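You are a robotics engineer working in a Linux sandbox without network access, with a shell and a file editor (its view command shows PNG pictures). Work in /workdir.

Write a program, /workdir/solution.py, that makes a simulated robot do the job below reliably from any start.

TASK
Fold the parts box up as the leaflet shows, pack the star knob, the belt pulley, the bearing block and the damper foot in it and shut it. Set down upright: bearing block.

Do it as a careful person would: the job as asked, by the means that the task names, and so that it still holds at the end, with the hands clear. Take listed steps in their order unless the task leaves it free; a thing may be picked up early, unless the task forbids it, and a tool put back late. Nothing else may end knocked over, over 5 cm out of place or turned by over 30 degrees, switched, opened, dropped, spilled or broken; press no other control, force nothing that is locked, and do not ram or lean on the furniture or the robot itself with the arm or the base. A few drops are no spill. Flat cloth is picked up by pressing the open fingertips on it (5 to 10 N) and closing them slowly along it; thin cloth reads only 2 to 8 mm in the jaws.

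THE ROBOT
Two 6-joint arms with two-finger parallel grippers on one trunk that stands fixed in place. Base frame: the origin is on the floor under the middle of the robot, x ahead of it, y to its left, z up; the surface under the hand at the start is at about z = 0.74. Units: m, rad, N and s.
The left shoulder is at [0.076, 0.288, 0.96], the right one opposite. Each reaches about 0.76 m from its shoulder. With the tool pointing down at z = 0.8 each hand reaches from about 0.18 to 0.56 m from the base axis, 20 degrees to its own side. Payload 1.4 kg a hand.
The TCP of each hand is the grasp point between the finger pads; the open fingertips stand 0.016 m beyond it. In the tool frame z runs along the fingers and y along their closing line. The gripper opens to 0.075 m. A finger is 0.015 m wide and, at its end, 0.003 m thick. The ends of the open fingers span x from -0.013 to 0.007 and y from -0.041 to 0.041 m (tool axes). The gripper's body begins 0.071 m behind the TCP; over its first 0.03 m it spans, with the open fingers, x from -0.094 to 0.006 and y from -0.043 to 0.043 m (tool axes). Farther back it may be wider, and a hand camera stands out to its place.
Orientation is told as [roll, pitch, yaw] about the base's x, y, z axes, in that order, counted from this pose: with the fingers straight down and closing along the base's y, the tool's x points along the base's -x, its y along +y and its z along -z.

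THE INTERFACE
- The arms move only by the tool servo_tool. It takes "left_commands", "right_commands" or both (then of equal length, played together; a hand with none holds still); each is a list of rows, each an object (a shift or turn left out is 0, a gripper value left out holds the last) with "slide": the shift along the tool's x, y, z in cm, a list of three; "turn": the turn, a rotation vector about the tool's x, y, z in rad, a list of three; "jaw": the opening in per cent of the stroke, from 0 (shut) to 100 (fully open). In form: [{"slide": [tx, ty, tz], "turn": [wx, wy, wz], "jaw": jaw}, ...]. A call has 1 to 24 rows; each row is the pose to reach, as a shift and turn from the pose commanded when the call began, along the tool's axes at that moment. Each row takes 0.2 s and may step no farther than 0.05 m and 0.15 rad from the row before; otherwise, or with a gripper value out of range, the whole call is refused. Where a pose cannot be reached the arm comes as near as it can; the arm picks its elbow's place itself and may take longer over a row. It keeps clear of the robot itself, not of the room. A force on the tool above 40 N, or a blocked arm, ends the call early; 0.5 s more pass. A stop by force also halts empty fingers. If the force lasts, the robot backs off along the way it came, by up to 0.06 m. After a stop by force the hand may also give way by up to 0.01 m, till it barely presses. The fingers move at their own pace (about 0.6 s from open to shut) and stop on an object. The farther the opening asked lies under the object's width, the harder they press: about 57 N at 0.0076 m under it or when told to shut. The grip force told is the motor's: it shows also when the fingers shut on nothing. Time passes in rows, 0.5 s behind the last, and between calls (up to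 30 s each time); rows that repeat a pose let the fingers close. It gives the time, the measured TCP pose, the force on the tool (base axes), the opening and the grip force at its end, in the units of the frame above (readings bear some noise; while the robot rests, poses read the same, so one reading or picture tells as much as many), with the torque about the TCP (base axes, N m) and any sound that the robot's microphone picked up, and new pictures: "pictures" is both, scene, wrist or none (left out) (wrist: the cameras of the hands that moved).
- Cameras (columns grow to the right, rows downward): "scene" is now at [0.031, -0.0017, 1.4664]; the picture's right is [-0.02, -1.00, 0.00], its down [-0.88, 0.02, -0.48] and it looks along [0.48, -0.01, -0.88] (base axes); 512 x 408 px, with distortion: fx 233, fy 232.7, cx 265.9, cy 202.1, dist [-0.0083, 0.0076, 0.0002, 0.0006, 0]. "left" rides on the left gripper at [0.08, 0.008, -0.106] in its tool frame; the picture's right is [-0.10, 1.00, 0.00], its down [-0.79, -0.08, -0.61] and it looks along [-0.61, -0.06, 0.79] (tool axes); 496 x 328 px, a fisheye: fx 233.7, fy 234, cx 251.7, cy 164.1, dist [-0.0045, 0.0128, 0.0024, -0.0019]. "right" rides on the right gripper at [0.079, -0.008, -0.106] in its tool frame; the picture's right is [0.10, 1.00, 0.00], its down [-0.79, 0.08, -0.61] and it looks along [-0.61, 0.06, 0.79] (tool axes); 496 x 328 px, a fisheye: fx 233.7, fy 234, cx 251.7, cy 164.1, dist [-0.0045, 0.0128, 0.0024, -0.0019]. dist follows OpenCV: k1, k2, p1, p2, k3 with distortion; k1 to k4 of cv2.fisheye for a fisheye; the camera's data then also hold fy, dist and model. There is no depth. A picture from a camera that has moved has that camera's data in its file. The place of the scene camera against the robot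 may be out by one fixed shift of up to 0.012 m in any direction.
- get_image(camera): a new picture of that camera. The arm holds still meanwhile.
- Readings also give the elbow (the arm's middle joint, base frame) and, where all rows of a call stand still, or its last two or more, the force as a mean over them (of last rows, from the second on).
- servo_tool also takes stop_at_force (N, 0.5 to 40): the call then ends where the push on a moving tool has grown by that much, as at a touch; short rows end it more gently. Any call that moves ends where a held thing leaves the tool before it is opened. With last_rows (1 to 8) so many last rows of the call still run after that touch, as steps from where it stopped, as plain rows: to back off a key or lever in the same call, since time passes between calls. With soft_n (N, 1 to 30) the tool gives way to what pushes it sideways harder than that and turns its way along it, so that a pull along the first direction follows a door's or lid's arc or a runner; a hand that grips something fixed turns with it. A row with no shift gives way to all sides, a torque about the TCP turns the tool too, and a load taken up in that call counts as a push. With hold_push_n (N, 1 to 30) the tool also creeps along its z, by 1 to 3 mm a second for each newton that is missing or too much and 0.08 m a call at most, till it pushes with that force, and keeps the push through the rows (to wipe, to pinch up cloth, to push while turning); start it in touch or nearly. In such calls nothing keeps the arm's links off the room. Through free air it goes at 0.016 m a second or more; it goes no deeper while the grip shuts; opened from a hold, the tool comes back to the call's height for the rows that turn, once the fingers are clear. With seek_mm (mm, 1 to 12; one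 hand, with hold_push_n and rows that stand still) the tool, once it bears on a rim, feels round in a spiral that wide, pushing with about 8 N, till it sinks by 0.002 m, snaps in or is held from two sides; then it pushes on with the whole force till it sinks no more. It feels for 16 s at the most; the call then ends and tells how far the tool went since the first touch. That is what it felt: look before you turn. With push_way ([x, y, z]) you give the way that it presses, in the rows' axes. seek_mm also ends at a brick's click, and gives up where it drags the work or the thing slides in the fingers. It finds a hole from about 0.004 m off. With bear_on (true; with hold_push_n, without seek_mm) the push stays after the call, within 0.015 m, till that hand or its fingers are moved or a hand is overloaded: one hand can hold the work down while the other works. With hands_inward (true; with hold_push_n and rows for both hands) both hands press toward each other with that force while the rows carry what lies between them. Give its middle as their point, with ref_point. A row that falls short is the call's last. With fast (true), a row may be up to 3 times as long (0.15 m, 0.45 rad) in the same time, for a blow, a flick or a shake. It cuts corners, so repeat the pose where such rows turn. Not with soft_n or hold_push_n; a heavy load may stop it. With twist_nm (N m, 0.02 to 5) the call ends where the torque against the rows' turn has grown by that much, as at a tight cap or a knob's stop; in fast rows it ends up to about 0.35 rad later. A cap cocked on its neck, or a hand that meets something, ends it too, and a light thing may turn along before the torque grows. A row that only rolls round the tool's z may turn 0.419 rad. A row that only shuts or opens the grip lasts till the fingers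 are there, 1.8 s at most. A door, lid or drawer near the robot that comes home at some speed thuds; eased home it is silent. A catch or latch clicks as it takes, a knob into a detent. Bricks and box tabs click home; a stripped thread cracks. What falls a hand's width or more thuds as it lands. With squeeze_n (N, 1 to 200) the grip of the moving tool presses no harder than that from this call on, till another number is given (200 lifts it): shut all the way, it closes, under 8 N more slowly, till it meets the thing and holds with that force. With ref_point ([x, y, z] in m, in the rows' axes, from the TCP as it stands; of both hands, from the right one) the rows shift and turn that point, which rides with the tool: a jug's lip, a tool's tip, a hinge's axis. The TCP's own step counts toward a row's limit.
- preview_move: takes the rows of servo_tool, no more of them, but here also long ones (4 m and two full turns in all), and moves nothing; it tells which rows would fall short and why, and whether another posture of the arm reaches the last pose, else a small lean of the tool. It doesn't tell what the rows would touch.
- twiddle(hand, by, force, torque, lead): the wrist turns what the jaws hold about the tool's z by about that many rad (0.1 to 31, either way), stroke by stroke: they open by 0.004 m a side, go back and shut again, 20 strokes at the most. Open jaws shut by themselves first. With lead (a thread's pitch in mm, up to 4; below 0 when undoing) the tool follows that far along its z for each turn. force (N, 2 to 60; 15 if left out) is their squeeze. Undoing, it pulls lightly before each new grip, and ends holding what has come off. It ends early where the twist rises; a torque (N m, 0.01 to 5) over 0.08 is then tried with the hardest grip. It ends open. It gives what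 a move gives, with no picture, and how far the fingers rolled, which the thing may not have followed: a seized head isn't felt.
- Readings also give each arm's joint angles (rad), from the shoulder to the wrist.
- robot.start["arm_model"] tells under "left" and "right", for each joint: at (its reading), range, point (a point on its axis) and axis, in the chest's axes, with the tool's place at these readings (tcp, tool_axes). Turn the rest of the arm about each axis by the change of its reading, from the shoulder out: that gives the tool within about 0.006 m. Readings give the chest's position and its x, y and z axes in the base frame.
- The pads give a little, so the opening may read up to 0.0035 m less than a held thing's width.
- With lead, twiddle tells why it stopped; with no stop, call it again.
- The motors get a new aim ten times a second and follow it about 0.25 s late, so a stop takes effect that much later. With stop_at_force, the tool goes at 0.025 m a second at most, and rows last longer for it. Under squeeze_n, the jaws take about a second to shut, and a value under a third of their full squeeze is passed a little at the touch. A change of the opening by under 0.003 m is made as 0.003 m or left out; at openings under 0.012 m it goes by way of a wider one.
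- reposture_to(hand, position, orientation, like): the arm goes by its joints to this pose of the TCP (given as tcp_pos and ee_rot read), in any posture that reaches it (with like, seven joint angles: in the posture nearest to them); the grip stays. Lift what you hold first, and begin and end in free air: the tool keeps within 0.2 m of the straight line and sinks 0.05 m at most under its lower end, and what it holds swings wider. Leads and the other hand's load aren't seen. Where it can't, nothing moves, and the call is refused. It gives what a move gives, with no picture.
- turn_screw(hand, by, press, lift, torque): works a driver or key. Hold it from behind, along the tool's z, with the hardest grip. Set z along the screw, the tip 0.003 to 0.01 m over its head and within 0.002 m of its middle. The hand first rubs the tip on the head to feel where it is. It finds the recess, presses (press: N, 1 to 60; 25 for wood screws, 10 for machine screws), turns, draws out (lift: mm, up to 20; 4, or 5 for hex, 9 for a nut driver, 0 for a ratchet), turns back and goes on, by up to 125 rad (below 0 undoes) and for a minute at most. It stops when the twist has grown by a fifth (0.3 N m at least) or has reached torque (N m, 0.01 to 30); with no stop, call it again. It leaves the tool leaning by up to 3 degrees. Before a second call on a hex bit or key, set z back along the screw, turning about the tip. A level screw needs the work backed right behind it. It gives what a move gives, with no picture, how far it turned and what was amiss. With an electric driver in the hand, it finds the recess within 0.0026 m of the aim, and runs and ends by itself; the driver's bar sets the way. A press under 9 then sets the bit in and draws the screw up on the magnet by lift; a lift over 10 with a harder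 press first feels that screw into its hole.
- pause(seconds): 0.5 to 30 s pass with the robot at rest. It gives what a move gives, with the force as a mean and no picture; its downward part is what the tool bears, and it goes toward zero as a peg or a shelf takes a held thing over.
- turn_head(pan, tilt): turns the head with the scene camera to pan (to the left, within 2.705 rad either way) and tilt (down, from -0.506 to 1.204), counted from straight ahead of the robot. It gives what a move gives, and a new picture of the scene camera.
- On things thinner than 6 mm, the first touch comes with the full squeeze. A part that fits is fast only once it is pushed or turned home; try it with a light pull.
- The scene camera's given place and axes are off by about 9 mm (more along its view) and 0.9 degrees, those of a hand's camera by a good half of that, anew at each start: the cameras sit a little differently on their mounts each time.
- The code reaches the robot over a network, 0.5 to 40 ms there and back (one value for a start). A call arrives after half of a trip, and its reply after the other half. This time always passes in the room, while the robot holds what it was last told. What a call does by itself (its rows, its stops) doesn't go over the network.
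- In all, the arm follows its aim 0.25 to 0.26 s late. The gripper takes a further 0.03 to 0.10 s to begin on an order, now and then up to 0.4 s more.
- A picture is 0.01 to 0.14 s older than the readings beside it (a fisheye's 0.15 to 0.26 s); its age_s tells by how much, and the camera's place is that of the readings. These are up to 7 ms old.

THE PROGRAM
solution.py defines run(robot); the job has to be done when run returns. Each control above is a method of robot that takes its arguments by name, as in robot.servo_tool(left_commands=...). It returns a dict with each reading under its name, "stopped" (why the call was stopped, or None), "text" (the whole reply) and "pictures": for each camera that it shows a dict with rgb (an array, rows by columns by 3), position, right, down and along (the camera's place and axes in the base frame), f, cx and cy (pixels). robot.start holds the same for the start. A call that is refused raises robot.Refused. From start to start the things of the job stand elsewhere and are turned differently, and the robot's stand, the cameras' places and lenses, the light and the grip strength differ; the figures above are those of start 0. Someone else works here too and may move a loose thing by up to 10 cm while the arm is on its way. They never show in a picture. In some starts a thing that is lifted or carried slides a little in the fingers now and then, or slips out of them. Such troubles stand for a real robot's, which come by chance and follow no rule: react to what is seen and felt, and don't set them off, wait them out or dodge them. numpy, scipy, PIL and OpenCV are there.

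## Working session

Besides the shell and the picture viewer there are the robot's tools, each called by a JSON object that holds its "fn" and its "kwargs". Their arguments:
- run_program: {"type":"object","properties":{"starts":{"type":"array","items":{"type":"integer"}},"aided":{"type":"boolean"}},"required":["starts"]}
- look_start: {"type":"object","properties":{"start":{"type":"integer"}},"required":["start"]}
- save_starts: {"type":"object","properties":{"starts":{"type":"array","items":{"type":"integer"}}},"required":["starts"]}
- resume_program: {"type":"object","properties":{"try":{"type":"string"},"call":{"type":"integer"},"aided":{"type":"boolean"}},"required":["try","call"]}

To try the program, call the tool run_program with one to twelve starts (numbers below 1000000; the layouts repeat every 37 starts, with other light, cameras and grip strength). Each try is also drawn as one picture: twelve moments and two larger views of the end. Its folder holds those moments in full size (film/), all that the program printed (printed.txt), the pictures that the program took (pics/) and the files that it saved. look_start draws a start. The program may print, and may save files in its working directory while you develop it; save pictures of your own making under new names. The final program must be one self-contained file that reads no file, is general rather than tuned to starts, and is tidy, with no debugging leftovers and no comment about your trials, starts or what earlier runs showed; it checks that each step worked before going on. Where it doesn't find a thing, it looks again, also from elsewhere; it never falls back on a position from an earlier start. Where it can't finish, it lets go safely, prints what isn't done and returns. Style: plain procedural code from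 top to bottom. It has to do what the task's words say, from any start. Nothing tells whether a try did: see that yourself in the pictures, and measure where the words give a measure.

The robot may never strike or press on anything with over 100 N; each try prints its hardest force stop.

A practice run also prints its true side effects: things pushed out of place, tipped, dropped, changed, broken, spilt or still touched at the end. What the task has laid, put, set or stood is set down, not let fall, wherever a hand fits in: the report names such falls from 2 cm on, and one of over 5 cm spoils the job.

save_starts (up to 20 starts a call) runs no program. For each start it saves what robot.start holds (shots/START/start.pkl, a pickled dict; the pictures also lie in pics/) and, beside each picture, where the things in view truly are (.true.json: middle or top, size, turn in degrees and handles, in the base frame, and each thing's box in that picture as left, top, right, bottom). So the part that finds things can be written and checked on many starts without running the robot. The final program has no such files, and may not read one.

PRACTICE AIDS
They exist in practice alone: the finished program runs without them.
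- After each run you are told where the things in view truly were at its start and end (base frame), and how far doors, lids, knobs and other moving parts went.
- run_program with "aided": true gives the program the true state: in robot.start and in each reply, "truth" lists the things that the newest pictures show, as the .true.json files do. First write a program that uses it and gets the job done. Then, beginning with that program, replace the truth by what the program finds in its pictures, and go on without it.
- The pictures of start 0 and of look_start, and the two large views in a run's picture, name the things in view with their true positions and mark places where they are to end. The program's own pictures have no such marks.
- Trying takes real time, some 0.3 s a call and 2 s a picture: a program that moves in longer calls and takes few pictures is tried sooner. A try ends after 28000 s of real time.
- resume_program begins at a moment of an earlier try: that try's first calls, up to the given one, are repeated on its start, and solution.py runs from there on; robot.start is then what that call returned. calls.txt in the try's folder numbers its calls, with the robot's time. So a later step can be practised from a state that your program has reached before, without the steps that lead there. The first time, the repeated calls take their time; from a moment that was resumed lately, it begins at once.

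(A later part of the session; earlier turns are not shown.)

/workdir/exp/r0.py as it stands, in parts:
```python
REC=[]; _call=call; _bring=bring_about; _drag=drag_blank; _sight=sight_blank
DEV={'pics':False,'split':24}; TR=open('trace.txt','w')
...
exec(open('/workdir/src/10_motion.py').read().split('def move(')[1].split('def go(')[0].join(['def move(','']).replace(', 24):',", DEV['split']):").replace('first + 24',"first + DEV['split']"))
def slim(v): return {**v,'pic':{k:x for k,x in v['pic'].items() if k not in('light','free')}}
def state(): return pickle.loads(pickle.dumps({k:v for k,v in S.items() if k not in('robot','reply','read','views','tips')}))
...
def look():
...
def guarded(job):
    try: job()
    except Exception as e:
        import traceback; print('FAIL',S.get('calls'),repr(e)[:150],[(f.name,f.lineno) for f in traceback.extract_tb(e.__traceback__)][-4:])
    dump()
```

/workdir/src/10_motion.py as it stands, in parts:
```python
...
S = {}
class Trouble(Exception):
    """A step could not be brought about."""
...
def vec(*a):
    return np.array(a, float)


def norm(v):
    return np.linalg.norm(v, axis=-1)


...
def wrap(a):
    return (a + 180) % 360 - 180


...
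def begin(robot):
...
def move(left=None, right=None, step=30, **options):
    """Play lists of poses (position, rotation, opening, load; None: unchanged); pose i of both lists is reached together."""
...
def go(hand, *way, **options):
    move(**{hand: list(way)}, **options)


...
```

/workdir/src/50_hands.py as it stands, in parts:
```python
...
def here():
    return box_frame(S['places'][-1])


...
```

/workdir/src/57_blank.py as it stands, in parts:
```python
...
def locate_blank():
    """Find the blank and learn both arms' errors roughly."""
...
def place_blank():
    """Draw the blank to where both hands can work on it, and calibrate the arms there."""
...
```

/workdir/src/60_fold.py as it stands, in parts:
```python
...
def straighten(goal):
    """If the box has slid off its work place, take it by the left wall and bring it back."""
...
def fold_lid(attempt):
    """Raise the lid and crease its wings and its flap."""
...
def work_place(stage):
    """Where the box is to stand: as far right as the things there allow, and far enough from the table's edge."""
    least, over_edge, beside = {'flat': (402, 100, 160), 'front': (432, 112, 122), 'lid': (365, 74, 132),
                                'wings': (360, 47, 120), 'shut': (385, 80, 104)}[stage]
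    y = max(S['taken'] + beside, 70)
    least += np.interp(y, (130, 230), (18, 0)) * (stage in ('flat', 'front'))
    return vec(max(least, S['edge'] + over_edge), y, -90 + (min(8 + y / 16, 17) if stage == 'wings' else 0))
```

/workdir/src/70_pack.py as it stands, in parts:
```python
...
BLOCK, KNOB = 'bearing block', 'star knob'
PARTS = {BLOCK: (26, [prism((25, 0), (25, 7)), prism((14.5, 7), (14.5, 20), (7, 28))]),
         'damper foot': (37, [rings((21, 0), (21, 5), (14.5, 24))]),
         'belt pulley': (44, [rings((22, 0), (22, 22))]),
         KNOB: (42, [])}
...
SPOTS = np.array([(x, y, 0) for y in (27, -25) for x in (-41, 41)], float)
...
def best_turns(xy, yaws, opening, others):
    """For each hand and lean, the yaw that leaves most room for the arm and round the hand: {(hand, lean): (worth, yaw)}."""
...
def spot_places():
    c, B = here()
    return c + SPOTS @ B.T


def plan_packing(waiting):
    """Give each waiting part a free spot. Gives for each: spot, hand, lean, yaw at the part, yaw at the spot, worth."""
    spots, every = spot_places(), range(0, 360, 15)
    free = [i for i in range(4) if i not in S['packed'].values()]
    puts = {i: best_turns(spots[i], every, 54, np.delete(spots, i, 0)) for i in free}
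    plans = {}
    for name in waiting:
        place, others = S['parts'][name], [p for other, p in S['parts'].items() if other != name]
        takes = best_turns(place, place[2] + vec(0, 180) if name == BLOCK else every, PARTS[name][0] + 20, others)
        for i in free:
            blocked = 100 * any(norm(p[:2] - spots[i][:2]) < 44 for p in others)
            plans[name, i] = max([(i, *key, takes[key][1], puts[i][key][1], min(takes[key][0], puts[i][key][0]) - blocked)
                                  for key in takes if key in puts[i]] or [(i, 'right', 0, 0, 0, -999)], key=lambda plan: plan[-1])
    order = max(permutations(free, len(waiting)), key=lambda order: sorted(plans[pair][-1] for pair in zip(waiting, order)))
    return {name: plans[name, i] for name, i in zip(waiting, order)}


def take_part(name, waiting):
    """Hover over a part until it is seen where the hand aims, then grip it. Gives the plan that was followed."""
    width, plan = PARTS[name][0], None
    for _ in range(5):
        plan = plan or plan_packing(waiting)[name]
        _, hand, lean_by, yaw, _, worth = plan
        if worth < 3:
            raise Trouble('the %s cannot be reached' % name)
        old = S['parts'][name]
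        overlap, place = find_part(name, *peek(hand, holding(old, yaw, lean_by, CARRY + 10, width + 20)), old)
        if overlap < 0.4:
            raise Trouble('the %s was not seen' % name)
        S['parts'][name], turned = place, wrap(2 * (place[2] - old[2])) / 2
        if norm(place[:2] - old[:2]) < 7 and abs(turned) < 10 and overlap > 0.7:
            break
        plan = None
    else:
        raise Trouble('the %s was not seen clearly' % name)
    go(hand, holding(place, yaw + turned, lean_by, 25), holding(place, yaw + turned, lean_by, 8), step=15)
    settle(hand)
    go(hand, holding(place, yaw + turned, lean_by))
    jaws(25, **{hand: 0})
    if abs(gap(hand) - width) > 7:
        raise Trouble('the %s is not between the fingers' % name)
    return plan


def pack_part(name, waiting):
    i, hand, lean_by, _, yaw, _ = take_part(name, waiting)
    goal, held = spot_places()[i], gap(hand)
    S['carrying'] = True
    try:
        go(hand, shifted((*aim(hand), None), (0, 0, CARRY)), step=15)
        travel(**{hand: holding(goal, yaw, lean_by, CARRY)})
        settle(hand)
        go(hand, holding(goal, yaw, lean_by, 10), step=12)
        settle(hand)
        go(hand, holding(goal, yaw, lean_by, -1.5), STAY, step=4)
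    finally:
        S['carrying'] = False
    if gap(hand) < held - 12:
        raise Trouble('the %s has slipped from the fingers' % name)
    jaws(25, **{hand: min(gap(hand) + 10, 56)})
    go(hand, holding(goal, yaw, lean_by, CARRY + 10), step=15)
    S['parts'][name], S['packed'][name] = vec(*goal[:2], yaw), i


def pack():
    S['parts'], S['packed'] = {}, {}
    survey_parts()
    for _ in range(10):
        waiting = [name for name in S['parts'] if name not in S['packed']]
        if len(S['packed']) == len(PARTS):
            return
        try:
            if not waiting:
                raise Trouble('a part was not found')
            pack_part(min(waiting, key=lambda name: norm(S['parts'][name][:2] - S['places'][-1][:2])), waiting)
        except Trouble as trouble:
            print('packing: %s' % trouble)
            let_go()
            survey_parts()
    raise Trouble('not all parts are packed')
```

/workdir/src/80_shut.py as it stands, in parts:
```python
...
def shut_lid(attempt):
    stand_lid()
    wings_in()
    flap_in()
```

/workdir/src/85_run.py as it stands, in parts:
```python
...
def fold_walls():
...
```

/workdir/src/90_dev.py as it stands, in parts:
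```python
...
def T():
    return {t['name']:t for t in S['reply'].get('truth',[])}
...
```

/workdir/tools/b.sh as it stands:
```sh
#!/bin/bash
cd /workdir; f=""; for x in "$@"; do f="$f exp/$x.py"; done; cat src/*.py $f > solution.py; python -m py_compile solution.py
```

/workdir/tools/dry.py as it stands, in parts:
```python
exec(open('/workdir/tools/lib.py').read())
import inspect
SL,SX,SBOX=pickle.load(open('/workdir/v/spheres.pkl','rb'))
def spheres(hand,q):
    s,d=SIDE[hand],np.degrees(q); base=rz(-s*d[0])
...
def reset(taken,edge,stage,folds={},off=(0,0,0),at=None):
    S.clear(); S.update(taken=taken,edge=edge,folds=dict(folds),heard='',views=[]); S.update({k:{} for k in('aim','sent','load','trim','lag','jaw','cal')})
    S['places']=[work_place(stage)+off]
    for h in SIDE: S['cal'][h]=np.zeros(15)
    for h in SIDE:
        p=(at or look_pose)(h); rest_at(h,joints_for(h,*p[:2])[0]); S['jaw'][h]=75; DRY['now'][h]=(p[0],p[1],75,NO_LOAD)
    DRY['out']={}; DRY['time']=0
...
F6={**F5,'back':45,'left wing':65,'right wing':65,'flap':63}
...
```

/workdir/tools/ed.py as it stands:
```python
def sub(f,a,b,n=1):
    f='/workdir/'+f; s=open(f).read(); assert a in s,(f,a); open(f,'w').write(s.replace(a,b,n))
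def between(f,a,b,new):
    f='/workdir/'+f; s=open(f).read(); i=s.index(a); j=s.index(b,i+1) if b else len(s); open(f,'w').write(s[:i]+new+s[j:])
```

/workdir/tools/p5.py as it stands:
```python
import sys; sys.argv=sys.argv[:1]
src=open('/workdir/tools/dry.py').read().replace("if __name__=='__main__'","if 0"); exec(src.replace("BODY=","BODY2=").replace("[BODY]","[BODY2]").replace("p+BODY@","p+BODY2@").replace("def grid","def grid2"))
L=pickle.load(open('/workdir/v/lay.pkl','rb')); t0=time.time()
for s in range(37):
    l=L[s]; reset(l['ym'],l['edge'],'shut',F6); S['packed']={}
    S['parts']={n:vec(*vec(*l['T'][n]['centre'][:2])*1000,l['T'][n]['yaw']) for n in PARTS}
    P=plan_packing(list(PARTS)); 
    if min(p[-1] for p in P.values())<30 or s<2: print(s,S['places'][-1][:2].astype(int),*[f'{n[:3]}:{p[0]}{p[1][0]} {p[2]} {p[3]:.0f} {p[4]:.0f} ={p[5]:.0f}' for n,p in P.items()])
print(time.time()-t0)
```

```bash
cd /workdir; cat > tools/p6.py <<'E'
exec(open('/workdir/tools/p5.py').read().split('for s in range')[0])
LEANS=(12,20,0,28,36,44,-12,-22)
for s in (6,33,16,21,17,31,26,9,10):
    l=L[s]; reset(l['ym'],l['edge'],'shut',F6); S['packed']={}
    S['parts']={n:vec(*vec(*l['T'][n]['centre'][:2])*1000,l['T'][n]['yaw']) for n in PARTS}
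    print(s,int(l['ym']),int(l['edge']),end=' ')
    for n,p in S['parts'].items():
        t=best_turns(p,p[2]+vec(0,180) if n==BLOCK else range(0,360,15),PARTS[n][0]+20,[q for o,q in S['parts'].items() if o!=n])
        print(n[:3],p.astype(int),*[f'{k[0][0]}{k[1]}={v[0]:.0f}' for k,v in sorted(t.items(),key=lambda kv:-kv[1][0])[:3]],end=' | ')
    print()
    if s in(6,26,10):
      for i,sp in enumerate(spot_places()):
        t=best_turns(sp,range(0,360,15),54,np.delete(spot_places(),i,0)); print('   spot',i,*[f'{k[0][0]}{k[1]}={v[0]:.0f}' for k,v in sorted(t.items()) if v[0]>0])
E
python tools/p6.py
```

```text
6 36 267 bea [589 -23  -5] r44=-22 l44=-23 r36=-30 | dam [583 -94 -95] r44=40 r36=40 r28=33 | bel [486 -86 -95] r20=43 r28=42 r12=42 | sta [492 -14 -95] r36=41 r28=41 r44=40 | 
   spot 0 l-22=2 l-12=5 l0=14 l12=43 l20=42 l28=41 l36=40 l44=30 r28=9 r36=16 r44=10
   spot 1 l-22=1 l-12=3 l0=20 l12=43 l20=42 l28=41 l36=40 l44=31 r-22=1 r-12=15 r0=11 r12=6 r20=27 r28=32 r36=38 r44=31
   spot 2 l-22=2 l-12=38 l0=41 l12=43 l20=41 l28=38 l36=22 l44=14 r20=3 r28=14 r36=17 r44=14
   spot 3 l-22=2 l-12=37 l0=41 l12=43 l20=40 l28=38 l36=22 l44=14 r0=8 r12=27 r20=38 r28=37 r36=22 r44=14
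33 -39 261 bea [585 -84  -4] r36=-45 r44=-47 l36=-50 | dam [ 579 -156  -94] r36=41 r28=40 r44=40 | bel [ 482 -148  -94] r12=43 r20=43 r28=42 | sta [487 -77 -94] r28=42 r36=41 r44=40 | 
16 -72 177 bea [ 201 -154  155] r-22=10 r-12=6 l-12=-16 | dam [231 -88  65] r-22=37 l-22=36 r-12=24 | bel [ 320 -129   65] r12=44 r20=43 r0=42 | sta [ 290 -195   65] r12=44 r20=43 r0=42 | 
21 -18 198 bea [ 435 -150 -156] r12=44 r20=43 r28=42 | dam [406 -85 114] r12=44 r20=43 r0=42 | bel [495 -45 114] r36=39 r44=39 r-22=31 | sta [ 524 -111  114] r28=41 r36=41 r20=41 | 
17 210 192 bea [ 406 -173   -8] r12=44 r20=43 r0=42 | dam [ 396 -244  -98] r12=44 r20=43 r0=42 | bel [ 299 -230  -98] r12=44 r20=43 r0=42 | sta [ 309 -159  -98] r12=44 r20=43 r0=42 | 
31 132 204 bea [ 390 -150   14] r12=44 r20=43 r0=42 | dam [ 407 -220  -76] r12=44 r20=43 r0=42 | bel [ 312 -244  -76] r12=44 r20=43 r0=42 | sta [ 294 -174  -76] r12=44 r20=43 r0=42 | 
26 108 270 bea [542 -46 -91] r44=32 r36=24 r28=16 | dam [470 -45 179] r20=42 r28=42 l36=41 | bel [472  53 179] l20=42 l28=41 l36=41 | sta [544  52 179] l44=38 r44=37 r36=29 | 
   spot 0 l-22=2 l-12=6 l0=14 l12=43 l20=42 l28=41 l36=40 l44=29
   spot 1 l-22=2 l-12=3 l0=21 l12=43 l20=42 l28=41 l36=40 l44=31 r28=12 r36=13 r44=16
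   spot 2 l-22=2 l-12=38 l0=41 l12=43 l20=41 l28=38 l36=22 l44=14
   spot 3 l-22=2 l-12=38 l0=41 l12=43 l20=40 l28=38 l36=22 l44=14 r20=9 r28=19 r36=19 r44=14
9 48 273 bea [478  12   1] l44=36 r44=36 l36=26 | dam [480 -60 -89] r20=42 r28=42 r36=41 | bel [382 -63 -89] r12=44 r20=43 r0=42 | sta [380   9 -89] l12=44 r12=43 l20=43 | 
10 54 195 bea [ 399  -56 -172] r12=44 r20=43 r28=42 | dam [388  15  98] l12=44 l20=43 r20=43 | bel [485  29  98] r44=40 r36=39 r-22=21 | sta [496 -42  98] r28=42 r36=41 r20=41 | 
   spot 0 l-22=2 l-12=5 l0=14 l12=43 l20=42 l28=41 l36=40 l44=29 r36=11 r44=7
   spot 1 l-22=2 l-12=3 l0=20 l12=43 l20=42 l28=41 l36=40 l44=31 r-22=1 r-12=11 r20=19 r28=23 r36=36 r44=30
   spot 2 l-22=2 l-12=38 l0=41 l12=43 l20=41 l28=38 l36=22 l44=14 r28=12 r36=16 r44=11
   spot 3 l-22=2 l-12=37 l0=41 l12=43 l20=40 l28=38 l36=22 l44=14 r0=6 r12=18 r20=33 r28=34 r36=22 r44=14
```

```bash
cd /workdir; sed -i 's/^LEANS = .*/LEANS = (12, 20, 0, 28, 36, -12, -20)/' src/70_pack.py; cat > tools/p6.py <<'E'
exec(open('/workdir/tools/p5.py').read().split('for s in range')[0])
for s in range(37):
    l=L[s]; out=[]; t=l['T'].get('order tray'); ym=max(l['T'][n]['centre'][1] for n in PARTS)*1000+52
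    for off in ((0,0,0),(20,30,0),(0,30,10),(30,-20,5)):
        reset(ym,l['edge'],'wings',F6,off); S['packed']={}
        S['parts']={n:vec(*vec(*l['T'][n]['centre'][:2])*1000,l['T'][n]['yaw']) for n in PARTS}
        P=plan_packing(list(PARTS)); n=min(P,key=lambda n:P[n][-1]); out.append(f'{n[:3]}{P[n][1][0]}{P[n][2]}={P[n][-1]:.0f}')
        if P[n][-1]>=25: break
    if len(out)>1: print(s,*out,end='; ')
E
python tools/p6.py
```

```text
2 bell-12=20 bell-12=20 bell-12=20 bell-12=20; 4 bell-12=21 bell-12=21 bell-12=21 bell-12=21; 6 bear36=21 bear36=21 bear36=21 bear36=21; 16 bear-12=2 bear-12=1 bear-12=1 bear-12=1; 22 bell-12=24 bell-12=24 bell-12=24 bell-12=24; 26 bear36=17 bear36=16 bear36=24 bear36=24; 34 bear0=5 bear0=5 bear0=5 bear0=5; 
```

```bash
cd /workdir; cat > v/e.py <<'E'
exec(open('/workdir/tools/ed.py').read())
F='src/70_pack.py'
sub(F,"BLOCK: (26,","BLOCK: (27,")
sub(F,"place[2] + vec(0, 180) if name == BLOCK","place[2] + vec(0, 180, 90, 270) if name == BLOCK")
sub(F,"""            if not waiting:
                raise Trouble('a part was not found')
            pack_part(min(waiting, key=lambda name: norm(S['parts'][name][:2] - S['places'][-1][:2])), waiting)
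""","""            if not waiting:
                raise Trouble('a part was not found')
            plans = plan_packing(waiting)
            name = min(waiting, key=lambda name: (plans[name][-1] < 3, plans[name][-1]))
            pack_part(name, waiting, plans[name])
""")
sub(F,"def pack_part(name, waiting):\n    i, hand, lean_by, _, yaw, _ = take_part(name, waiting)","def pack_part(name, waiting, plan):\n    i, hand, lean_by, _, yaw, _ = take_part(name, waiting, plan)")
sub(F,"def take_part(name, waiting):","def take_part(name, waiting, plan):")
sub(F,"    width, plan = PARTS[name][0], None\n","    width = PARTS[name][0]\n")
E
python v/e.py; python tools/p6.py
cat > exp/r1.py <<'E'
_find=find_part; _pp=pack_part
def find_part(name,pic,cam,near=None):
    o,p=_find(name,pic,cam,near); t=T().get(name)
    REC.append(dict(tag='part',name=name,pic={k:x for k,x in pic.items() if k not in('light','free')},cam=cam,near=near,truth=t,calls=S['calls']))
    if t and o>0: d=p[:2]-vec(*t['centre'][:2])*1000-S['err'][:2]; print(S['calls'],'see',name,f'{o:.2f}',np.round(d,1),round(wrap(2*(p[2]-t['yaw']))/2) if name==BLOCK else '',file=TR)
    else: print(S['calls'],'see',name,o,bool(t),file=TR)
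    return o,p
def pack_part(name,waiting,plan):
    _pp(name,waiting,plan); t=T().get(name); c,B=here()
    print(f"{S['calls']}:{name[:3]} {plan[1][0]}{plan[2]}",np.round((B.T@(vec(*t['centre'])*1000+[*S['err'][:2],0]-c))[:2]-SPOTS[S['packed'][name]][:2]).astype(int) if t else '?',f"t{t['tilt']}" if t and t['tilt'] else '',end='; ')
def ending():
    S['step']='pack'; pack(); look()
    S['step']='shut'; straighten(work_place('shut')); shut_lid(0); look()
def lid_on():
    S['step']='lid'; fold_lid(0); look(); ending()
def run(robot):
    def job():
        begin(robot); locate_blank(); place_blank(); look(); fold_walls(); lid_on()
    guarded(job)
E
python - <<'E'
exec(open('/workdir/tools/ed.py').read())
between('exp/r0.py',"import inspect\n","def slim","")
sub('exp/r0.py',"def slim","import inspect\nexec(open('/workdir/src/10_motion.py').read().split('def move(')[1].split('def go(')[0].join(['def move(','']).replace(', 24):',\", DEV['split']):\").replace('first + 24',\"first + DEV['split']\"))\ndef slim")
E
tools/b.sh r0 r1; python tools/dry.py shut | cut -c1-700
```

```text
2 bell-12=20 bell-12=20 bell-12=20 bell-12=20; 4 bell-12=21 bell-12=21 bell-12=21 bell-12=21; 6 bear36=21 bear36=21 bear36=21 bear36=21; 16 bear-12=2 bear-12=1 bear-12=1 bear-12=1; 22 bell-12=24 bell-12=24 bell-12=24 bell-12=24; 26 bear28=23 beal36=22 bear36=27; shut 56s leasel@41 all -150:-9 108:-9 | rtray@92 0:5 39:5 108:4 105:4 | rtray@94 60:5 | arms@0 60:9 | rreach@65 108:-4 | rreach@66 105:-1
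```

```bash
cd /workdir; cat > v/e.py <<'E'
exec(open('/workdir/tools/ed.py').read())
F='src/70_pack.py'
sub(F,"best_turns(spots[i], every, 54, np.delete(spots, i, 0))","best_turns(spots[i], every, 54, spots[list(S['packed'].values())])")
sub(F,"if worth < 3:","if worth < 0:")
sub(F,"plans[name][-1] < 3,","plans[name][-1] < 0,")
E
python v/e.py; tools/b.sh r0 r1
```

```text
(no output)
```

{"fn": "run_program", "kwargs": {"starts": [2,26,22,10,32,16], "aided": true}}

```text
start 2: the program ran to its end; ended at 551 s after 229 calls; force stops 0; side effects: none; picture: runs/082_start2/film.png
truly, at the start (base frame, m): parts box middle [0.272, 0.135, 0.741], turned -120.0 degrees; star knob middle [0.222, -0.07, 0.756], turned -103.0 degrees; parts box inside top [0.274, 0.134, 0.743], turned -120.0 degrees; belt pulley middle [0.206, -0.14, 0.755], turned -103.0 degrees; bearing block middle [0.318, -0.092, 0.758], turned -13.0 degrees; damper foot middle [0.302, -0.162, 0.756], turned -103.0 degrees; parts box left back ear middle [0.407, 0.181, 0.741], turned to 0.0 degrees (shut 90.0, open 0.0); parts box left side middle [0.327, 0.228, 0.741], turned to 0.0 degrees (shut 90.0, open 0.0); parts box back wall middle [0.353, 0.088, 0.741], turned to -0.0 degrees (shut 90.0, open 0.0); order tray middle [0.263, -0.116, 0.747], turned -103.0 degrees; parts box right lid wing middle [0.381, -0.043, 0.741], turned to 0.0 degrees (shut 90.0, open 0.0); parts box left lid wing middle [0.481, 0.127, 0.741], turned to 0.0 degrees (shut 90.0, open 0.0); parts box lid middle [0.428, 0.043, 0.741], turned to 0.0 degrees (shut 90.0, open 0.0); parts box left front ear middle [0.245, 0.276, 0.741], turned to -0.0 degrees (shut 90.0, open 0.0); parts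 box front wall middle [0.192, 0.182, 0.741], turned to -0.0 degrees (shut 90.0, open 0.0); parts box right back ear middle [0.297, -0.005, 0.741], turned to 0.0 degrees (shut 90.0, open 0.0)
truly, at the end (base frame, m): parts box middle [0.429, 0.091, 0.742], turned -90.0 degrees; star knob middle [0.222, -0.07, 0.756], turned -103.0 degrees; parts box inside top [0.431, 0.092, 0.743], turned -90.0 degrees; belt pulley middle [0.206, -0.14, 0.755], turned -103.0 degrees; bearing block middle [0.318, -0.092, 0.758], turned -13.0 degrees; damper foot middle [0.302, -0.162, 0.756], turned -103.0 degrees; parts box left side middle [0.429, 0.18, 0.763], turned to 85.7 degrees (shut 90.0, open 0.0); parts box right front ear middle [0.358, 0.022, 0.771], turned to 83.6 degrees (shut 90.0, open 0.0); parts box right side middle [0.429, -0.003, 0.762], turned to 69.0 degrees (shut 90.0, open 0.0); parts box left front ear middle [0.358, 0.152, 0.765], turned to 83.8 degrees (shut 90.0, open 0.0); parts box inner wall middle [0.318, 0.091, 0.776], turned to 65.8 degrees (shut 90.0, open 0.0); parts box left back ear middle [0.521, 0.185, 0.763], turned to -12.3 degrees (shut 90.0, open 0.0); parts box right back ear middle [0.521, -0.007, 0.76], turned to -11.6 degrees (shut 90.0, open 0.0); parts box front wall middle [0.336, 0.091, 0.746], turned to 13.2 degrees (shut 90.0, open 0.0); parts box back wall middle [0.522, 0.092, 0.742], turned to -0.1 degrees (shut 90.0, open 0.0); order tray middle [0.263, -0.116, 0.747], turned -103.0 degrees
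truly, parts that move: parts box left back ear turns from 90 (shut) to 0 (open) degrees: 0 at the start, -27.9 to 0.2 on the way, -12.3 at the end; parts box left side turns from 90 (shut) to 0 (open) degrees: 0 at the start, 0 to 146.3 on the way, 85.7 at the end; parts box back wall turns from 90 (shut) to 0 (open) degrees: -0 at the start, -0.9 to 10.4 on the way, -0.1 at the end; parts box right lid wing turns from 90 (shut) to 0 (open) degrees: 0 at the start, 0 to 2.4 on the way, 1.4 at the end; parts box left lid wing turns from 90 (shut) to 0 (open) degrees: 0 at the start, 0 to 1.4 on the way, 1.4 at the end; parts box lid turns from 90 (shut) to 0 (open) degrees: 0 at the start, 0 to 0 on the way, -0 at the end; parts box left front ear turns from 90 (shut) to 0 (open) degrees: -0 at the start, -27.9 to 144.9 on the way, 83.8 at the end; parts box front wall turns from 90 (shut) to 0 (open) degrees: -0 at the start, -0.1 to 91.4 on the way, 13.2 at the end
miss r 2; miss l 0; miss l 1; miss l 2; miss l 3; drag [-74  14 -14]; drag [-19  10   0]; miss l 5; err [ 6.8 -9.6 -1.8] edge 193 taken -42
87:; 98:RS13; 109:RS18 LS12; 118:LS86 LFE-12 LBE-12; 127:RS86 RFE-13 RBE-13; 136:RS80 RFE84; 145:LS77 LFE85; 158:LS86 FW21; 181:RS86 FW52 WT39 IW70 d[-12 -41  -1]; 191:; 210:RS66 FW12 WT55 IW116 d[-6 -1 -1]; 229:WT32 IW66 d[-6 -1 -1]; FAIL 229 Trouble('front wall did not come about') [('job', 1863), ('fold_walls', 1760), ('bring_about', 1829), ('bring_about', 1746)]

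start 26: the program ran to its end; ended at 495 s after 207 calls; force stops 0; side effects: none; picture: runs/082_start26/film.png
truly, at the start (base frame, m): parts box middle [0.417, 0.265, 0.741], turned -94.0 degrees; star knob middle [0.544, 0.052, 0.756], turned 179.0 degrees; parts box inside top [0.419, 0.265, 0.743], turned -94.0 degrees; belt pulley middle [0.472, 0.053, 0.755], turned 179.0 degrees; bearing block middle [0.542, -0.046, 0.758], turned -91.0 degrees; damper foot middle [0.47, -0.045, 0.756], turned 179.0 degrees; parts box front wall middle [0.324, 0.272, 0.741], turned to -0.0 degrees (shut 90.0, open 0.0); parts box wall top middle [0.3, 0.273, 0.741], turned to -0.0 degrees (shut 90.0, open 0.0); parts box inner wall middle [0.275, 0.275, 0.741], turned to -0.0 degrees (shut 90.0, open 0.0); parts box right front ear middle [0.315, 0.164, 0.741], turned to -0.0 degrees (shut 90.0, open 0.0); parts box right side middle [0.41, 0.157, 0.741], turned to 0.0 degrees (shut 90.0, open 0.0); parts box left front ear middle [0.33, 0.379, 0.741], turned to -0.0 degrees (shut 90.0, open 0.0); blue t-shirt middle [0.488, -0.249, 0.777], its own corners (two of the hem, then the upper outer ends) [[0.464, -0.278, 0.745], [0.475, -0.219, 0.745], [0.458, -0.16, 0.745], [0.534, -0.295, 0.745]], the middle of its top edge [0.502, -0.222, 0.804], 19% lying open; parts box left side middle [0.425, 0.373, 0.741], turned to 0.0 degrees (shut 90.0, open 0.0); shirt basket middle [0.48, -0.24, 0.77], turned -90.0 degrees; parts box back wall middle [0.511, 0.258, 0.741], turned to -0.0 degrees (shut 90.0, open 0.0)
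truly, at the end (base frame, m): parts box middle [0.428, 0.22, 0.742], turned -91.0 degrees; star knob middle [0.544, 0.051, 0.756], turned 179.0 degrees; parts box inside top [0.429, 0.22, 0.743], turned -91.0 degrees; belt pulley middle [0.472, 0.052, 0.755], turned 179.0 degrees; bearing block middle [0.543, -0.047, 0.758], turned -91.0 degrees; damper foot middle [0.471, -0.046, 0.756], turned 179.0 degrees; parts box right front ear middle [0.351, 0.158, 0.766], turned to 73.6 degrees (shut 90.0, open 0.0); parts box right side middle [0.427, 0.131, 0.763], turned to 83.3 degrees (shut 90.0, open 0.0); parts box left side middle [0.429, 0.308, 0.763], turned to 86.0 degrees (shut 90.0, open 0.0); parts box left front ear middle [0.356, 0.282, 0.765], turned to 81.4 degrees (shut 90.0, open 0.0); parts box inner wall middle [0.302, 0.221, 0.775], turned to 43.5 degrees (shut 90.0, open 0.0); parts box front wall middle [0.335, 0.221, 0.746], turned to 13.0 degrees (shut 90.0, open 0.0); parts box wall top middle [0.311, 0.221, 0.753], turned to 15.3 degrees (shut 90.0, open 0.0); parts box left back ear middle [0.521, 0.311, 0.763], turned to -9.3 degrees (shut 90.0, open 0.0); parts box right back ear middle [0.519, 0.126, 0.762], turned to -9.2 degrees (shut 90.0, open 0.0); parts box back wall middle [0.521, 0.219, 0.742], turned to -0.1 degrees (shut 90.0, open 0.0)
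truly, parts that move: parts box front wall turns from 90 (shut) to 0 (open) degrees: -0 at the start, -0 to 91.8 on the way, 13 at the end; parts box wall top turns from 90 (shut) to 0 (open) degrees: -0 at the start, -0 to 27 on the way, 15.3 at the end; parts box inner wall turns from 90 (shut) to 0 (open) degrees: -0 at the start, -0 to 88.8 on the way, 43.5 at the end; parts box right front ear turns from 90 (shut) to 0 (open) degrees: -0 at the start, -26.6 to 146.5 on the way, 73.6 at the end; parts box right side turns from 90 (shut) to 0 (open) degrees: 0 at the start, 0 to 145.6 on the way, 83.3 at the end; parts box left front ear turns from 90 (shut) to 0 (open) degrees: -0 at the start, -28.9 to 143.9 on the way, 81.4 at the end; parts box left side turns from 90 (shut) to 0 (open) degrees: 0 at the start, 0 to 146.8 on the way, 86 at the end; parts box back wall turns from 90 (shut) to 0 (open) degrees: -0 at the start, -0.8 to 10.6 on the way, -0.1 at the end
drag [0 1 1]; miss r 7; err [ 1.5 -3.5 -0.2] edge 258 taken 96
59:; 70:RS13; 81:RS18 LS12; 90:LS86 LFE-13 LBE-13; 99:RS85 RFE-11 RBE-11; 108:RS79 RFE86; 117:LS80 LFE84; 130:LS86 FW21; 149:RS69 LS72 RFE72 FW50 WT11 IW32 d[ 17 -24   3]; 159:LS86 LBE-9; 178:RS77 RFE56 FW16 WT16 IW44 d[43 -4  3]; 188:; 207:RS83 RFE74 d[-5  0 -1]; FAIL 207 Trouble('front wall did not come about') [('job', 1863), ('fold_walls', 1760), ('bring_about', 1829), ('bring_about', 1746)]

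start 22: the program ran to its end; ended at 906 s after 381 calls; force stops 1, the hardest at 42 N; side effects: order box lid is still touched; order box flap is still touched; picture: runs/082_start22/film.png
truly, at the start (base frame, m): parts box middle [0.263, 0.244, 0.741], turned -93.0 degrees; star knob middle [0.23, 0.017, 0.756], turned -92.0 degrees; parts box inside top [0.265, 0.244, 0.743], turned -93.0 degrees; belt pulley middle [0.228, -0.055, 0.755], turned -92.0 degrees; bearing block middle [0.328, 0.014, 0.758], turned -2.0 degrees; damper foot middle [0.326, -0.058, 0.756], turned -92.0 degrees; order tray middle [0.279, -0.021, 0.747], turned -92.0 degrees; parts box back wall middle [0.356, 0.238, 0.741], turned to -0.0 degrees (shut 90.0, open 0.0); parts box left side middle [0.27, 0.352, 0.741], turned to 0.0 degrees (shut 90.0, open 0.0); parts box left back ear middle [0.362, 0.346, 0.741], turned to 0.0 degrees (shut 90.0, open 0.0); parts box front wall middle [0.17, 0.249, 0.741], turned to -0.0 degrees (shut 90.0, open 0.0); parts box right side middle [0.257, 0.136, 0.741], turned to 0.0 degrees (shut 90.0, open 0.0); parts box right back ear middle [0.349, 0.13, 0.741], turned to 0.0 degrees (shut 90.0, open 0.0); parts box left front ear middle [0.174, 0.357, 0.741], turned to -0.0 degrees (shut 90.0, open 0.0); parts box lid middle [0.444, 0.233, 0.741], turned to -0.0 degrees (shut 90.0, open 0.0); parts box left lid wing middle [0.453, 0.331, 0.741], turned to 0.0 degrees (shut 90.0, open 0.0)
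truly, at the end (base frame, m): parts box middle [0.346, 0.234, 0.741], turned -141.0 degrees; star knob middle [0.297, 0.225, 0.755], turned -101.0 degrees; parts box inside top [0.347, 0.232, 0.743], turned -141.0 degrees; belt pulley middle [0.362, 0.278, 0.754], turned 171.0 degrees; bearing block middle [0.331, 0.187, 0.757], turned 37.0 degrees; damper foot middle [0.392, 0.242, 0.755], turned -56.0 degrees; parts box lid flap middle [0.388, 0.181, 0.916], turned to 63.7 degrees (shut 90.0, open 0.0); parts box right lid wing middle [0.323, 0.12, 0.845], turned to 65.0 degrees (shut 90.0, open 0.0); parts box lid middle [0.402, 0.164, 0.844], turned to 38.1 degrees (shut 90.0, open 0.0); parts box left lid wing middle [0.462, 0.231, 0.845], turned to 62.8 degrees (shut 90.0, open 0.0); parts box wall top middle [0.303, 0.287, 0.785], turned to 77.8 degrees (shut 90.0, open 0.0); parts box right back ear middle [0.341, 0.141, 0.763], turned to 87.2 degrees (shut 90.0, open 0.0); parts box inner wall middle [0.305, 0.284, 0.765], turned to 101.0 degrees (shut 90.0, open 0.0); parts box left side middle [0.413, 0.288, 0.763], turned to 89.8 degrees (shut 90.0, open 0.0); parts box front wall middle [0.301, 0.29, 0.763], turned to 89.5 degrees (shut 90.0, open 0.0); parts box left back ear middle [0.438, 0.219, 0.763], turned to 87.4 degrees (shut 90.0, open 0.0)
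truly, parts that move: parts box back wall turns from 90 (shut) to 0 (open) degrees: -0 at the start, -1.2 to 90.6 on the way, 90.5 at the end; parts box left side turns from 90 (shut) to 0 (open) degrees: 0 at the start, 0 to 144.5 on the way, 89.8 at the end; parts box left back ear turns from 90 (shut) to 0 (open) degrees: 0 at the start, -23.6 to 148.7 on the way, 87.4 at the end; parts box front wall turns from 90 (shut) to 0 (open) degrees: -0 at the start, -8.5 to 93 on the way, 89.5 at the end; parts box right side turns from 90 (shut) to 0 (open) degrees: 0 at the start, 0 to 146.6 on the way, 89.9 at the end; parts box right back ear turns from 90 (shut) to 0 (open) degrees: 0 at the start, -27.9 to 144.3 on the way, 87.2 at the end; parts box left front ear turns from 90 (shut) to 0 (open) degrees: -0 at the start, -23.6 to 140.8 on the way, 89.6 at the end; parts box lid turns from 90 (shut) to 0 (open) degrees: -0 at the start, -0 to 60.5 on the way, 38.1 at the end
miss l 2; miss r 1; miss r 2; miss r 4; drag [ 0 -4  0]; drag [6 0 0]; drag [ 1 -2  0]; miss r 7; miss l 5; err [-3.8  4.1 -0.2] edge 186 taken 63
100:; 111:RS13; 122:RS18 LS12; 131:LS84 LFE-9 LBE-9; 140:RS86 RFE-12 RBE-12; 149:RFE5; 158:RS78 RFE86; 167:LS77 LFE82; 180:LS85 FW16; 202:RS89 LS89 LFE90 FW89 WT80 IW99; 217:RFE90 LBE87; 232:RBE85; 277:LW60; 294:bel l-20 [-1  1] ; 309:sta l-20 [-2  1] ; 327:dam l36 [ 0 -5] ; 342:bea l12 [-2 -2] ; 344:RW63; 354:BW38; 381:LID38 FL64 d[-43  69 -52];

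start 10: the program ran to its end; ended at 904 s after 377 calls; force stops 0; side effects: order box lid is still touched; order box flap is still touched; picture: runs/082_start10/film.png
truly, at the start (base frame, m): parts box middle [0.412, 0.248, 0.741], turned 26.0 degrees; star knob middle [0.496, -0.042, 0.756], turned 98.0 degrees; parts box inside top [0.412, 0.249, 0.743], turned 26.0 degrees; belt pulley middle [0.485, 0.029, 0.755], turned 98.0 degrees; bearing block middle [0.399, -0.056, 0.758], turned -172.0 degrees; damper foot middle [0.388, 0.015, 0.756], turned 98.0 degrees; order tray middle [0.441, -0.014, 0.747], turned 98.0 degrees; blue t-shirt middle [0.388, -0.249, 0.777], its own corners (two of the hem, then the upper outer ends) [[0.364, -0.278, 0.745], [0.375, -0.219, 0.745], [0.358, -0.16, 0.745], [0.434, -0.295, 0.745]], the middle of its top edge [0.402, -0.222, 0.804], 19% lying open; shirt basket middle [0.38, -0.24, 0.77], turned -90.0 degrees; parts box left side middle [0.315, 0.2, 0.741], turned to 0.0 degrees (shut 90.0, open 0.0); parts box left front ear middle [0.358, 0.115, 0.741], turned to -0.0 degrees (shut 90.0, open 0.0); parts box left back ear middle [0.275, 0.283, 0.741], turned to 0.0 degrees (shut 90.0, open 0.0); parts box front wall middle [0.454, 0.164, 0.741], turned to -0.0 degrees (shut 90.0, open 0.0); parts box wall top middle [0.465, 0.142, 0.741], turned to -0.0 degrees (shut 90.0, open 0.0); parts box back wall middle [0.371, 0.332, 0.741], turned to -0.0 degrees (shut 90.0, open 0.0); parts box inner wall middle [0.476, 0.12, 0.741], turned to 0.0 degrees (shut 90.0, open 0.0)
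truly, at the end (base frame, m): parts box middle [0.333, 0.243, 0.741], turned -143.0 degrees; star knob middle [0.384, 0.25, 0.755], turned 30.0 degrees; parts box inside top [0.334, 0.242, 0.743], turned -143.0 degrees; belt pulley middle [0.282, 0.238, 0.754], turned 92.0 degrees; bearing block middle [0.316, 0.195, 0.757], turned -175.0 degrees; damper foot middle [0.348, 0.291, 0.755], turned -14.0 degrees; parts box lid flap middle [0.377, 0.183, 0.915], turned to 67.6 degrees (shut 90.0, open 0.0); parts box right lid wing middle [0.308, 0.127, 0.845], turned to 64.5 degrees (shut 90.0, open 0.0); parts box lid middle [0.388, 0.168, 0.843], turned to 37.6 degrees (shut 90.0, open 0.0); parts box left lid wing middle [0.451, 0.233, 0.845], turned to 63.4 degrees (shut 90.0, open 0.0); parts box wall top middle [0.292, 0.298, 0.785], turned to 80.3 degrees (shut 90.0, open 0.0); parts box right back ear middle [0.324, 0.15, 0.763], turned to 87.0 degrees (shut 90.0, open 0.0); parts box left side middle [0.402, 0.295, 0.763], turned to 89.9 degrees (shut 90.0, open 0.0); parts box left back ear middle [0.424, 0.225, 0.763], turned to 87.0 degrees (shut 90.0, open 0.0); parts box inner wall middle [0.294, 0.295, 0.764], turned to 98.6 degrees (shut 90.0, open 0.0); parts box back wall middle [0.383, 0.176, 0.759], turned to 54.9 degrees (shut 90.0, open 0.0)
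truly, parts that move: parts box left side turns from 90 (shut) to 0 (open) degrees: 0 at the start, 0 to 145.8 on the way, 89.9 at the end; parts box left front ear turns from 90 (shut) to 0 (open) degrees: -0 at the start, -27.1 to 143.4 on the way, 89.6 at the end; parts box left back ear turns from 90 (shut) to 0 (open) degrees: 0 at the start, -27 to 144.5 on the way, 87 at the end; parts box front wall turns from 90 (shut) to 0 (open) degrees: -0 at the start, -6.9 to 92.4 on the way, 89.4 at the end; parts box wall top turns from 90 (shut) to 0 (open) degrees: -0 at the start, -0 to 83.2 on the way, 80.3 at the end; parts box back wall turns from 90 (shut) to 0 (open) degrees: -0 at the start, -0.9 to 90.6 on the way, 54.9 at the end; parts box inner wall turns from 90 (shut) to 0 (open) degrees: 0 at the start, 0 to 120.1 on the way, 98.6 at the end; parts box lid flap turns from 90 (shut) to 0 (open) degrees: 0 at the start, 0 to 119.4 on the way, 67.6 at the end
miss r 1; drag [1 5 2]; drag [0 3 1]; drag [3 0 3]; drag [3 3 6]; miss l 0; miss l 1; drag [-28 -16  17]; drag [-7  3  2]; miss r 7; err [ 2.7 -0.6 -0.1] edge 198 taken 66
102:; 113:RS13; 124:RS18 LS12; 133:LS85 LFE-11 LBE-11; 142:RS86 RFE-12 RBE-12; 151:RS78 RFE84; 160:LFE2 d[ 7 -4  3]; 169:LS76 LFE83; 182:LS85 FW22; 201:RS89 LS89 RFE90 LFE90 FW89 WT83 IW96; 216:LBE85; 231:RBE85; 276:LW61; 293:bel l20 [-2 -4] ; 308:sta l36 [-4 -1] ; 323:dam l0 [-3 -4] ; 338:bea l28 [-2 -2] ; 340:BW39 RW62; 350:; 377:BW55 LID38 FL68 d[-51  70 -53];

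start 32: the program ran to its end; ended at 461 s after 197 calls; force stops 0; side effects: none; picture: runs/082_start32/film.png
truly, at the start (base frame, m): parts box middle [0.428, 0.115, 0.741], turned -88.0 degrees; star knob middle [0.292, -0.097, 0.756], turned -109.0 degrees; parts box inside top [0.43, 0.115, 0.743], turned -88.0 degrees; belt pulley middle [0.269, -0.165, 0.755], turned -109.0 degrees; bearing block middle [0.385, -0.129, 0.758], turned -19.0 degrees; damper foot middle [0.362, -0.197, 0.756], turned -109.0 degrees; order tray middle [0.328, -0.147, 0.747], turned -109.0 degrees; parts box wall top middle [0.31, 0.111, 0.741], turned to -0.0 degrees (shut 90.0, open 0.0); parts box front wall middle [0.335, 0.112, 0.741], turned to -0.0 degrees (shut 90.0, open 0.0); parts box inner wall middle [0.285, 0.111, 0.741], turned to 0.0 degrees (shut 90.0, open 0.0); parts box right front ear middle [0.336, 0.004, 0.741], turned to -0.0 degrees (shut 90.0, open 0.0); parts box left front ear middle [0.33, 0.22, 0.741], turned to -0.0 degrees (shut 90.0, open 0.0); parts box right side middle [0.431, 0.007, 0.741], turned to 0.0 degrees (shut 90.0, open 0.0); parts box left side middle [0.425, 0.223, 0.741], turned to 0.0 degrees (shut 90.0, open 0.0); parts box back wall middle [0.521, 0.117, 0.741], turned to -0.0 degrees (shut 90.0, open 0.0); parts box right back ear middle [0.523, 0.009, 0.741], turned to 0.0 degrees (shut 90.0, open 0.0)
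truly, at the end (base frame, m): parts box middle [0.452, 0.07, 0.742], turned -86.0 degrees; star knob middle [0.292, -0.097, 0.756], turned -109.0 degrees; parts box inside top [0.454, 0.07, 0.743], turned -86.0 degrees; belt pulley middle [0.269, -0.165, 0.755], turned -109.0 degrees; bearing block middle [0.385, -0.129, 0.758], turned -19.0 degrees; damper foot middle [0.362, -0.197, 0.756], turned -109.0 degrees; parts box right front ear middle [0.385, 0.001, 0.768], turned to 82.6 degrees (shut 90.0, open 0.0); parts box left side middle [0.446, 0.157, 0.763], turned to 88.8 degrees (shut 90.0, open 0.0); parts box right side middle [0.458, -0.02, 0.763], turned to 79.1 degrees (shut 90.0, open 0.0); parts box left front ear middle [0.373, 0.125, 0.764], turned to 75.2 degrees (shut 90.0, open 0.0); parts box inner wall middle [0.337, 0.062, 0.774], turned to 80.9 degrees (shut 90.0, open 0.0); parts box front wall middle [0.36, 0.064, 0.746], turned to 13.0 degrees (shut 90.0, open 0.0); parts box left back ear middle [0.536, 0.173, 0.763], turned to -24.2 degrees (shut 90.0, open 0.0); parts box right back ear middle [0.551, -0.019, 0.762], turned to -10.9 degrees (shut 90.0, open 0.0); parts box wall top middle [0.336, 0.062, 0.752], turned to 8.0 degrees (shut 90.0, open 0.0); parts box back wall middle [0.545, 0.076, 0.742], turned to -0.1 degrees (shut 90.0, open 0.0)
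truly, parts that move: parts box wall top turns from 90 (shut) to 0 (open) degrees: -0 at the start, -1.9 to 29.6 on the way, 8 at the end; parts box front wall turns from 90 (shut) to 0 (open) degrees: -0 at the start, -0 to 91.6 on the way, 13 at the end; parts box inner wall turns from 90 (shut) to 0 (open) degrees: 0 at the start, 0 to 154.1 on the way, 80.9 at the end; parts box right front ear turns from 90 (shut) to 0 (open) degrees: -0 at the start, -26.7 to 143.4 on the way, 82.6 at the end; parts box left front ear turns from 90 (shut) to 0 (open) degrees: -0 at the start, -54 to 139.4 on the way, 75.2 at the end; parts box right side turns from 90 (shut) to 0 (open) degrees: 0 at the start, 0 to 145.6 on the way, 79.1 at the end; parts box left side turns from 90 (shut) to 0 (open) degrees: 0 at the start, 0 to 153.3 on the way, 88.8 at the end; parts box back wall turns from 90 (shut) to 0 (open) degrees: -0 at the start, -0.9 to 10.3 on the way, -0.1 at the end
miss l 0; miss r 0; err [-1.3 -9.6 -1.9] edge 179 taken -60
58:; 69:RS13; 80:RS17 LS12; 89:LS89 LFE-24 LBE-24; 98:RS85 RFE-11 RBE-11; 107:RS78 RFE84; 117:LS78 LFE82; 130:LS87 FW22; 149:RS85 FW50 WT6 IW79 d[ -5 -49  -1]; 159:LFE86; 178:RS79 LS82 LFE82 FW14 WT12 IW92 d[  2 -11   2]; 197:LS89 LFE75 WT8 IW81; FAIL 197 Trouble('front wall did not come about') [('job', 1863), ('fold_walls', 1760), ('bring_about', 1829), ('bring_about', 1746)]

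start 16: the program ran to its end; ended at 504 s after 209 calls; force stops 0; side effects: none; picture: runs/082_start16/film.png
truly, at the start (base frame, m): parts box middle [0.382, 0.118, 0.741], turned -110.0 degrees; star knob middle [0.29, -0.195, 0.756], turned 65.0 degrees; parts box inside top [0.383, 0.117, 0.743], turned -110.0 degrees; belt pulley middle [0.32, -0.129, 0.755], turned 65.0 degrees; bearing block middle [0.201, -0.154, 0.758], turned 155.0 degrees; damper foot middle [0.231, -0.088, 0.756], turned 65.0 degrees; parts box right front ear middle [0.255, 0.048, 0.741], turned to -0.0 degrees (shut 90.0, open 0.0); parts box right side middle [0.345, 0.016, 0.741], turned to 0.0 degrees (shut 90.0, open 0.0); parts box front wall middle [0.294, 0.149, 0.741], turned to -0.0 degrees (shut 90.0, open 0.0); parts box wall top middle [0.27, 0.158, 0.741], turned to -0.0 degrees (shut 90.0, open 0.0); parts box inner wall middle [0.247, 0.166, 0.741], turned to 0.0 degrees (shut 90.0, open 0.0); blue t-shirt middle [0.338, -0.399, 0.777], its own corners (two of the hem, then the upper outer ends) [[0.314, -0.428, 0.745], [0.325, -0.369, 0.745], [0.308, -0.31, 0.745], [0.384, -0.445, 0.745]], the middle of its top edge [0.352, -0.372, 0.804], 19% lying open; parts box right back ear middle [0.432, -0.015, 0.741], turned to 0.0 degrees (shut 90.0, open 0.0); shirt basket middle [0.33, -0.39, 0.77], turned -90.0 degrees; order tray middle [0.26, -0.141, 0.747], turned 65.0 degrees; parts box back wall middle [0.469, 0.086, 0.741], turned to -0.0 degrees (shut 90.0, open 0.0)
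truly, at the end (base frame, m): parts box middle [0.449, 0.08, 0.742], turned -90.0 degrees; star knob middle [0.29, -0.195, 0.756], turned 65.0 degrees; parts box inside top [0.451, 0.08, 0.743], turned -90.0 degrees; belt pulley middle [0.32, -0.129, 0.755], turned 65.0 degrees; bearing block middle [0.201, -0.154, 0.758], turned 155.0 degrees; damper foot middle [0.231, -0.088, 0.756], turned 65.0 degrees; parts box right front ear middle [0.377, 0.015, 0.768], turned to 82.1 degrees (shut 90.0, open 0.0); parts box right side middle [0.45, -0.011, 0.763], turned to 77.5 degrees (shut 90.0, open 0.0); parts box left side middle [0.448, 0.172, 0.763], turned to 77.6 degrees (shut 90.0, open 0.0); parts box left front ear middle [0.376, 0.145, 0.768], turned to 82.3 degrees (shut 90.0, open 0.0); parts box inner wall middle [0.356, 0.08, 0.752], turned to 97.8 degrees (shut 90.0, open 0.0); parts box front wall middle [0.356, 0.08, 0.746], turned to 11.0 degrees (shut 90.0, open 0.0); parts box right back ear middle [0.539, -0.021, 0.76], turned to -28.0 degrees (shut 90.0, open 0.0); parts box left back ear middle [0.54, 0.178, 0.761], turned to -12.8 degrees (shut 90.0, open 0.0); parts box wall top middle [0.335, 0.08, 0.753], turned to 82.6 degrees (shut 90.0, open 0.0); parts box back wall middle [0.542, 0.081, 0.742], turned to -0.1 degrees (shut 90.0, open 0.0)
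truly, parts that move: parts box right front ear turns from 90 (shut) to 0 (open) degrees: -0 at the start, -61.1 to 144.3 on the way, 82.1 at the end; parts box right side turns from 90 (shut) to 0 (open) degrees: 0 at the start, 0 to 155.5 on the way, 77.5 at the end; parts box front wall turns from 90 (shut) to 0 (open) degrees: -0 at the start, -0.1 to 90.9 on the way, 11 at the end; parts box wall top turns from 90 (shut) to 0 (open) degrees: -0 at the start, -0 to 98.5 on the way, 82.6 at the end; parts box inner wall turns from 90 (shut) to 0 (open) degrees: 0 at the start, 0 to 110.1 on the way, 97.8 at the end; parts box right back ear turns from 90 (shut) to 0 (open) degrees: 0 at the start, -61.1 to 0.5 on the way, -28 at the end; parts box back wall turns from 90 (shut) to 0 (open) degrees: -0 at the start, -1 to 11 on the way, -0.1 at the end; parts box left front ear turns from 90 (shut) to 0 (open) degrees: -0 at the start, -29.3 to 144.3 on the way, 82.3 at the end
drag [4 5 0]; miss l 5; err [-7.7 -2.4 -0.6] edge 186 taken -42
59:; 70:RS7; 81:RS14; 92:RS18 LS11; 101:LS86 LFE-13 LBE-13; 110:RS89 RFE-28 RBE-28; 120:RS84 RFE85; 129:LS77 LFE85; 142:LS86 FW22; 161:RS90 FW52 WT53 IW63 d[-16 -45   1]; 171:; 190:RS86 FW10 WT83 IW102 d[-6 -1 -1]; 209:RS78 LS78 IW98; FAIL 209 Trouble('front wall did not come about') [('job', 1863), ('fold_walls', 1760), ('bring_about', 1829), ('bring_about', 1746)]
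```

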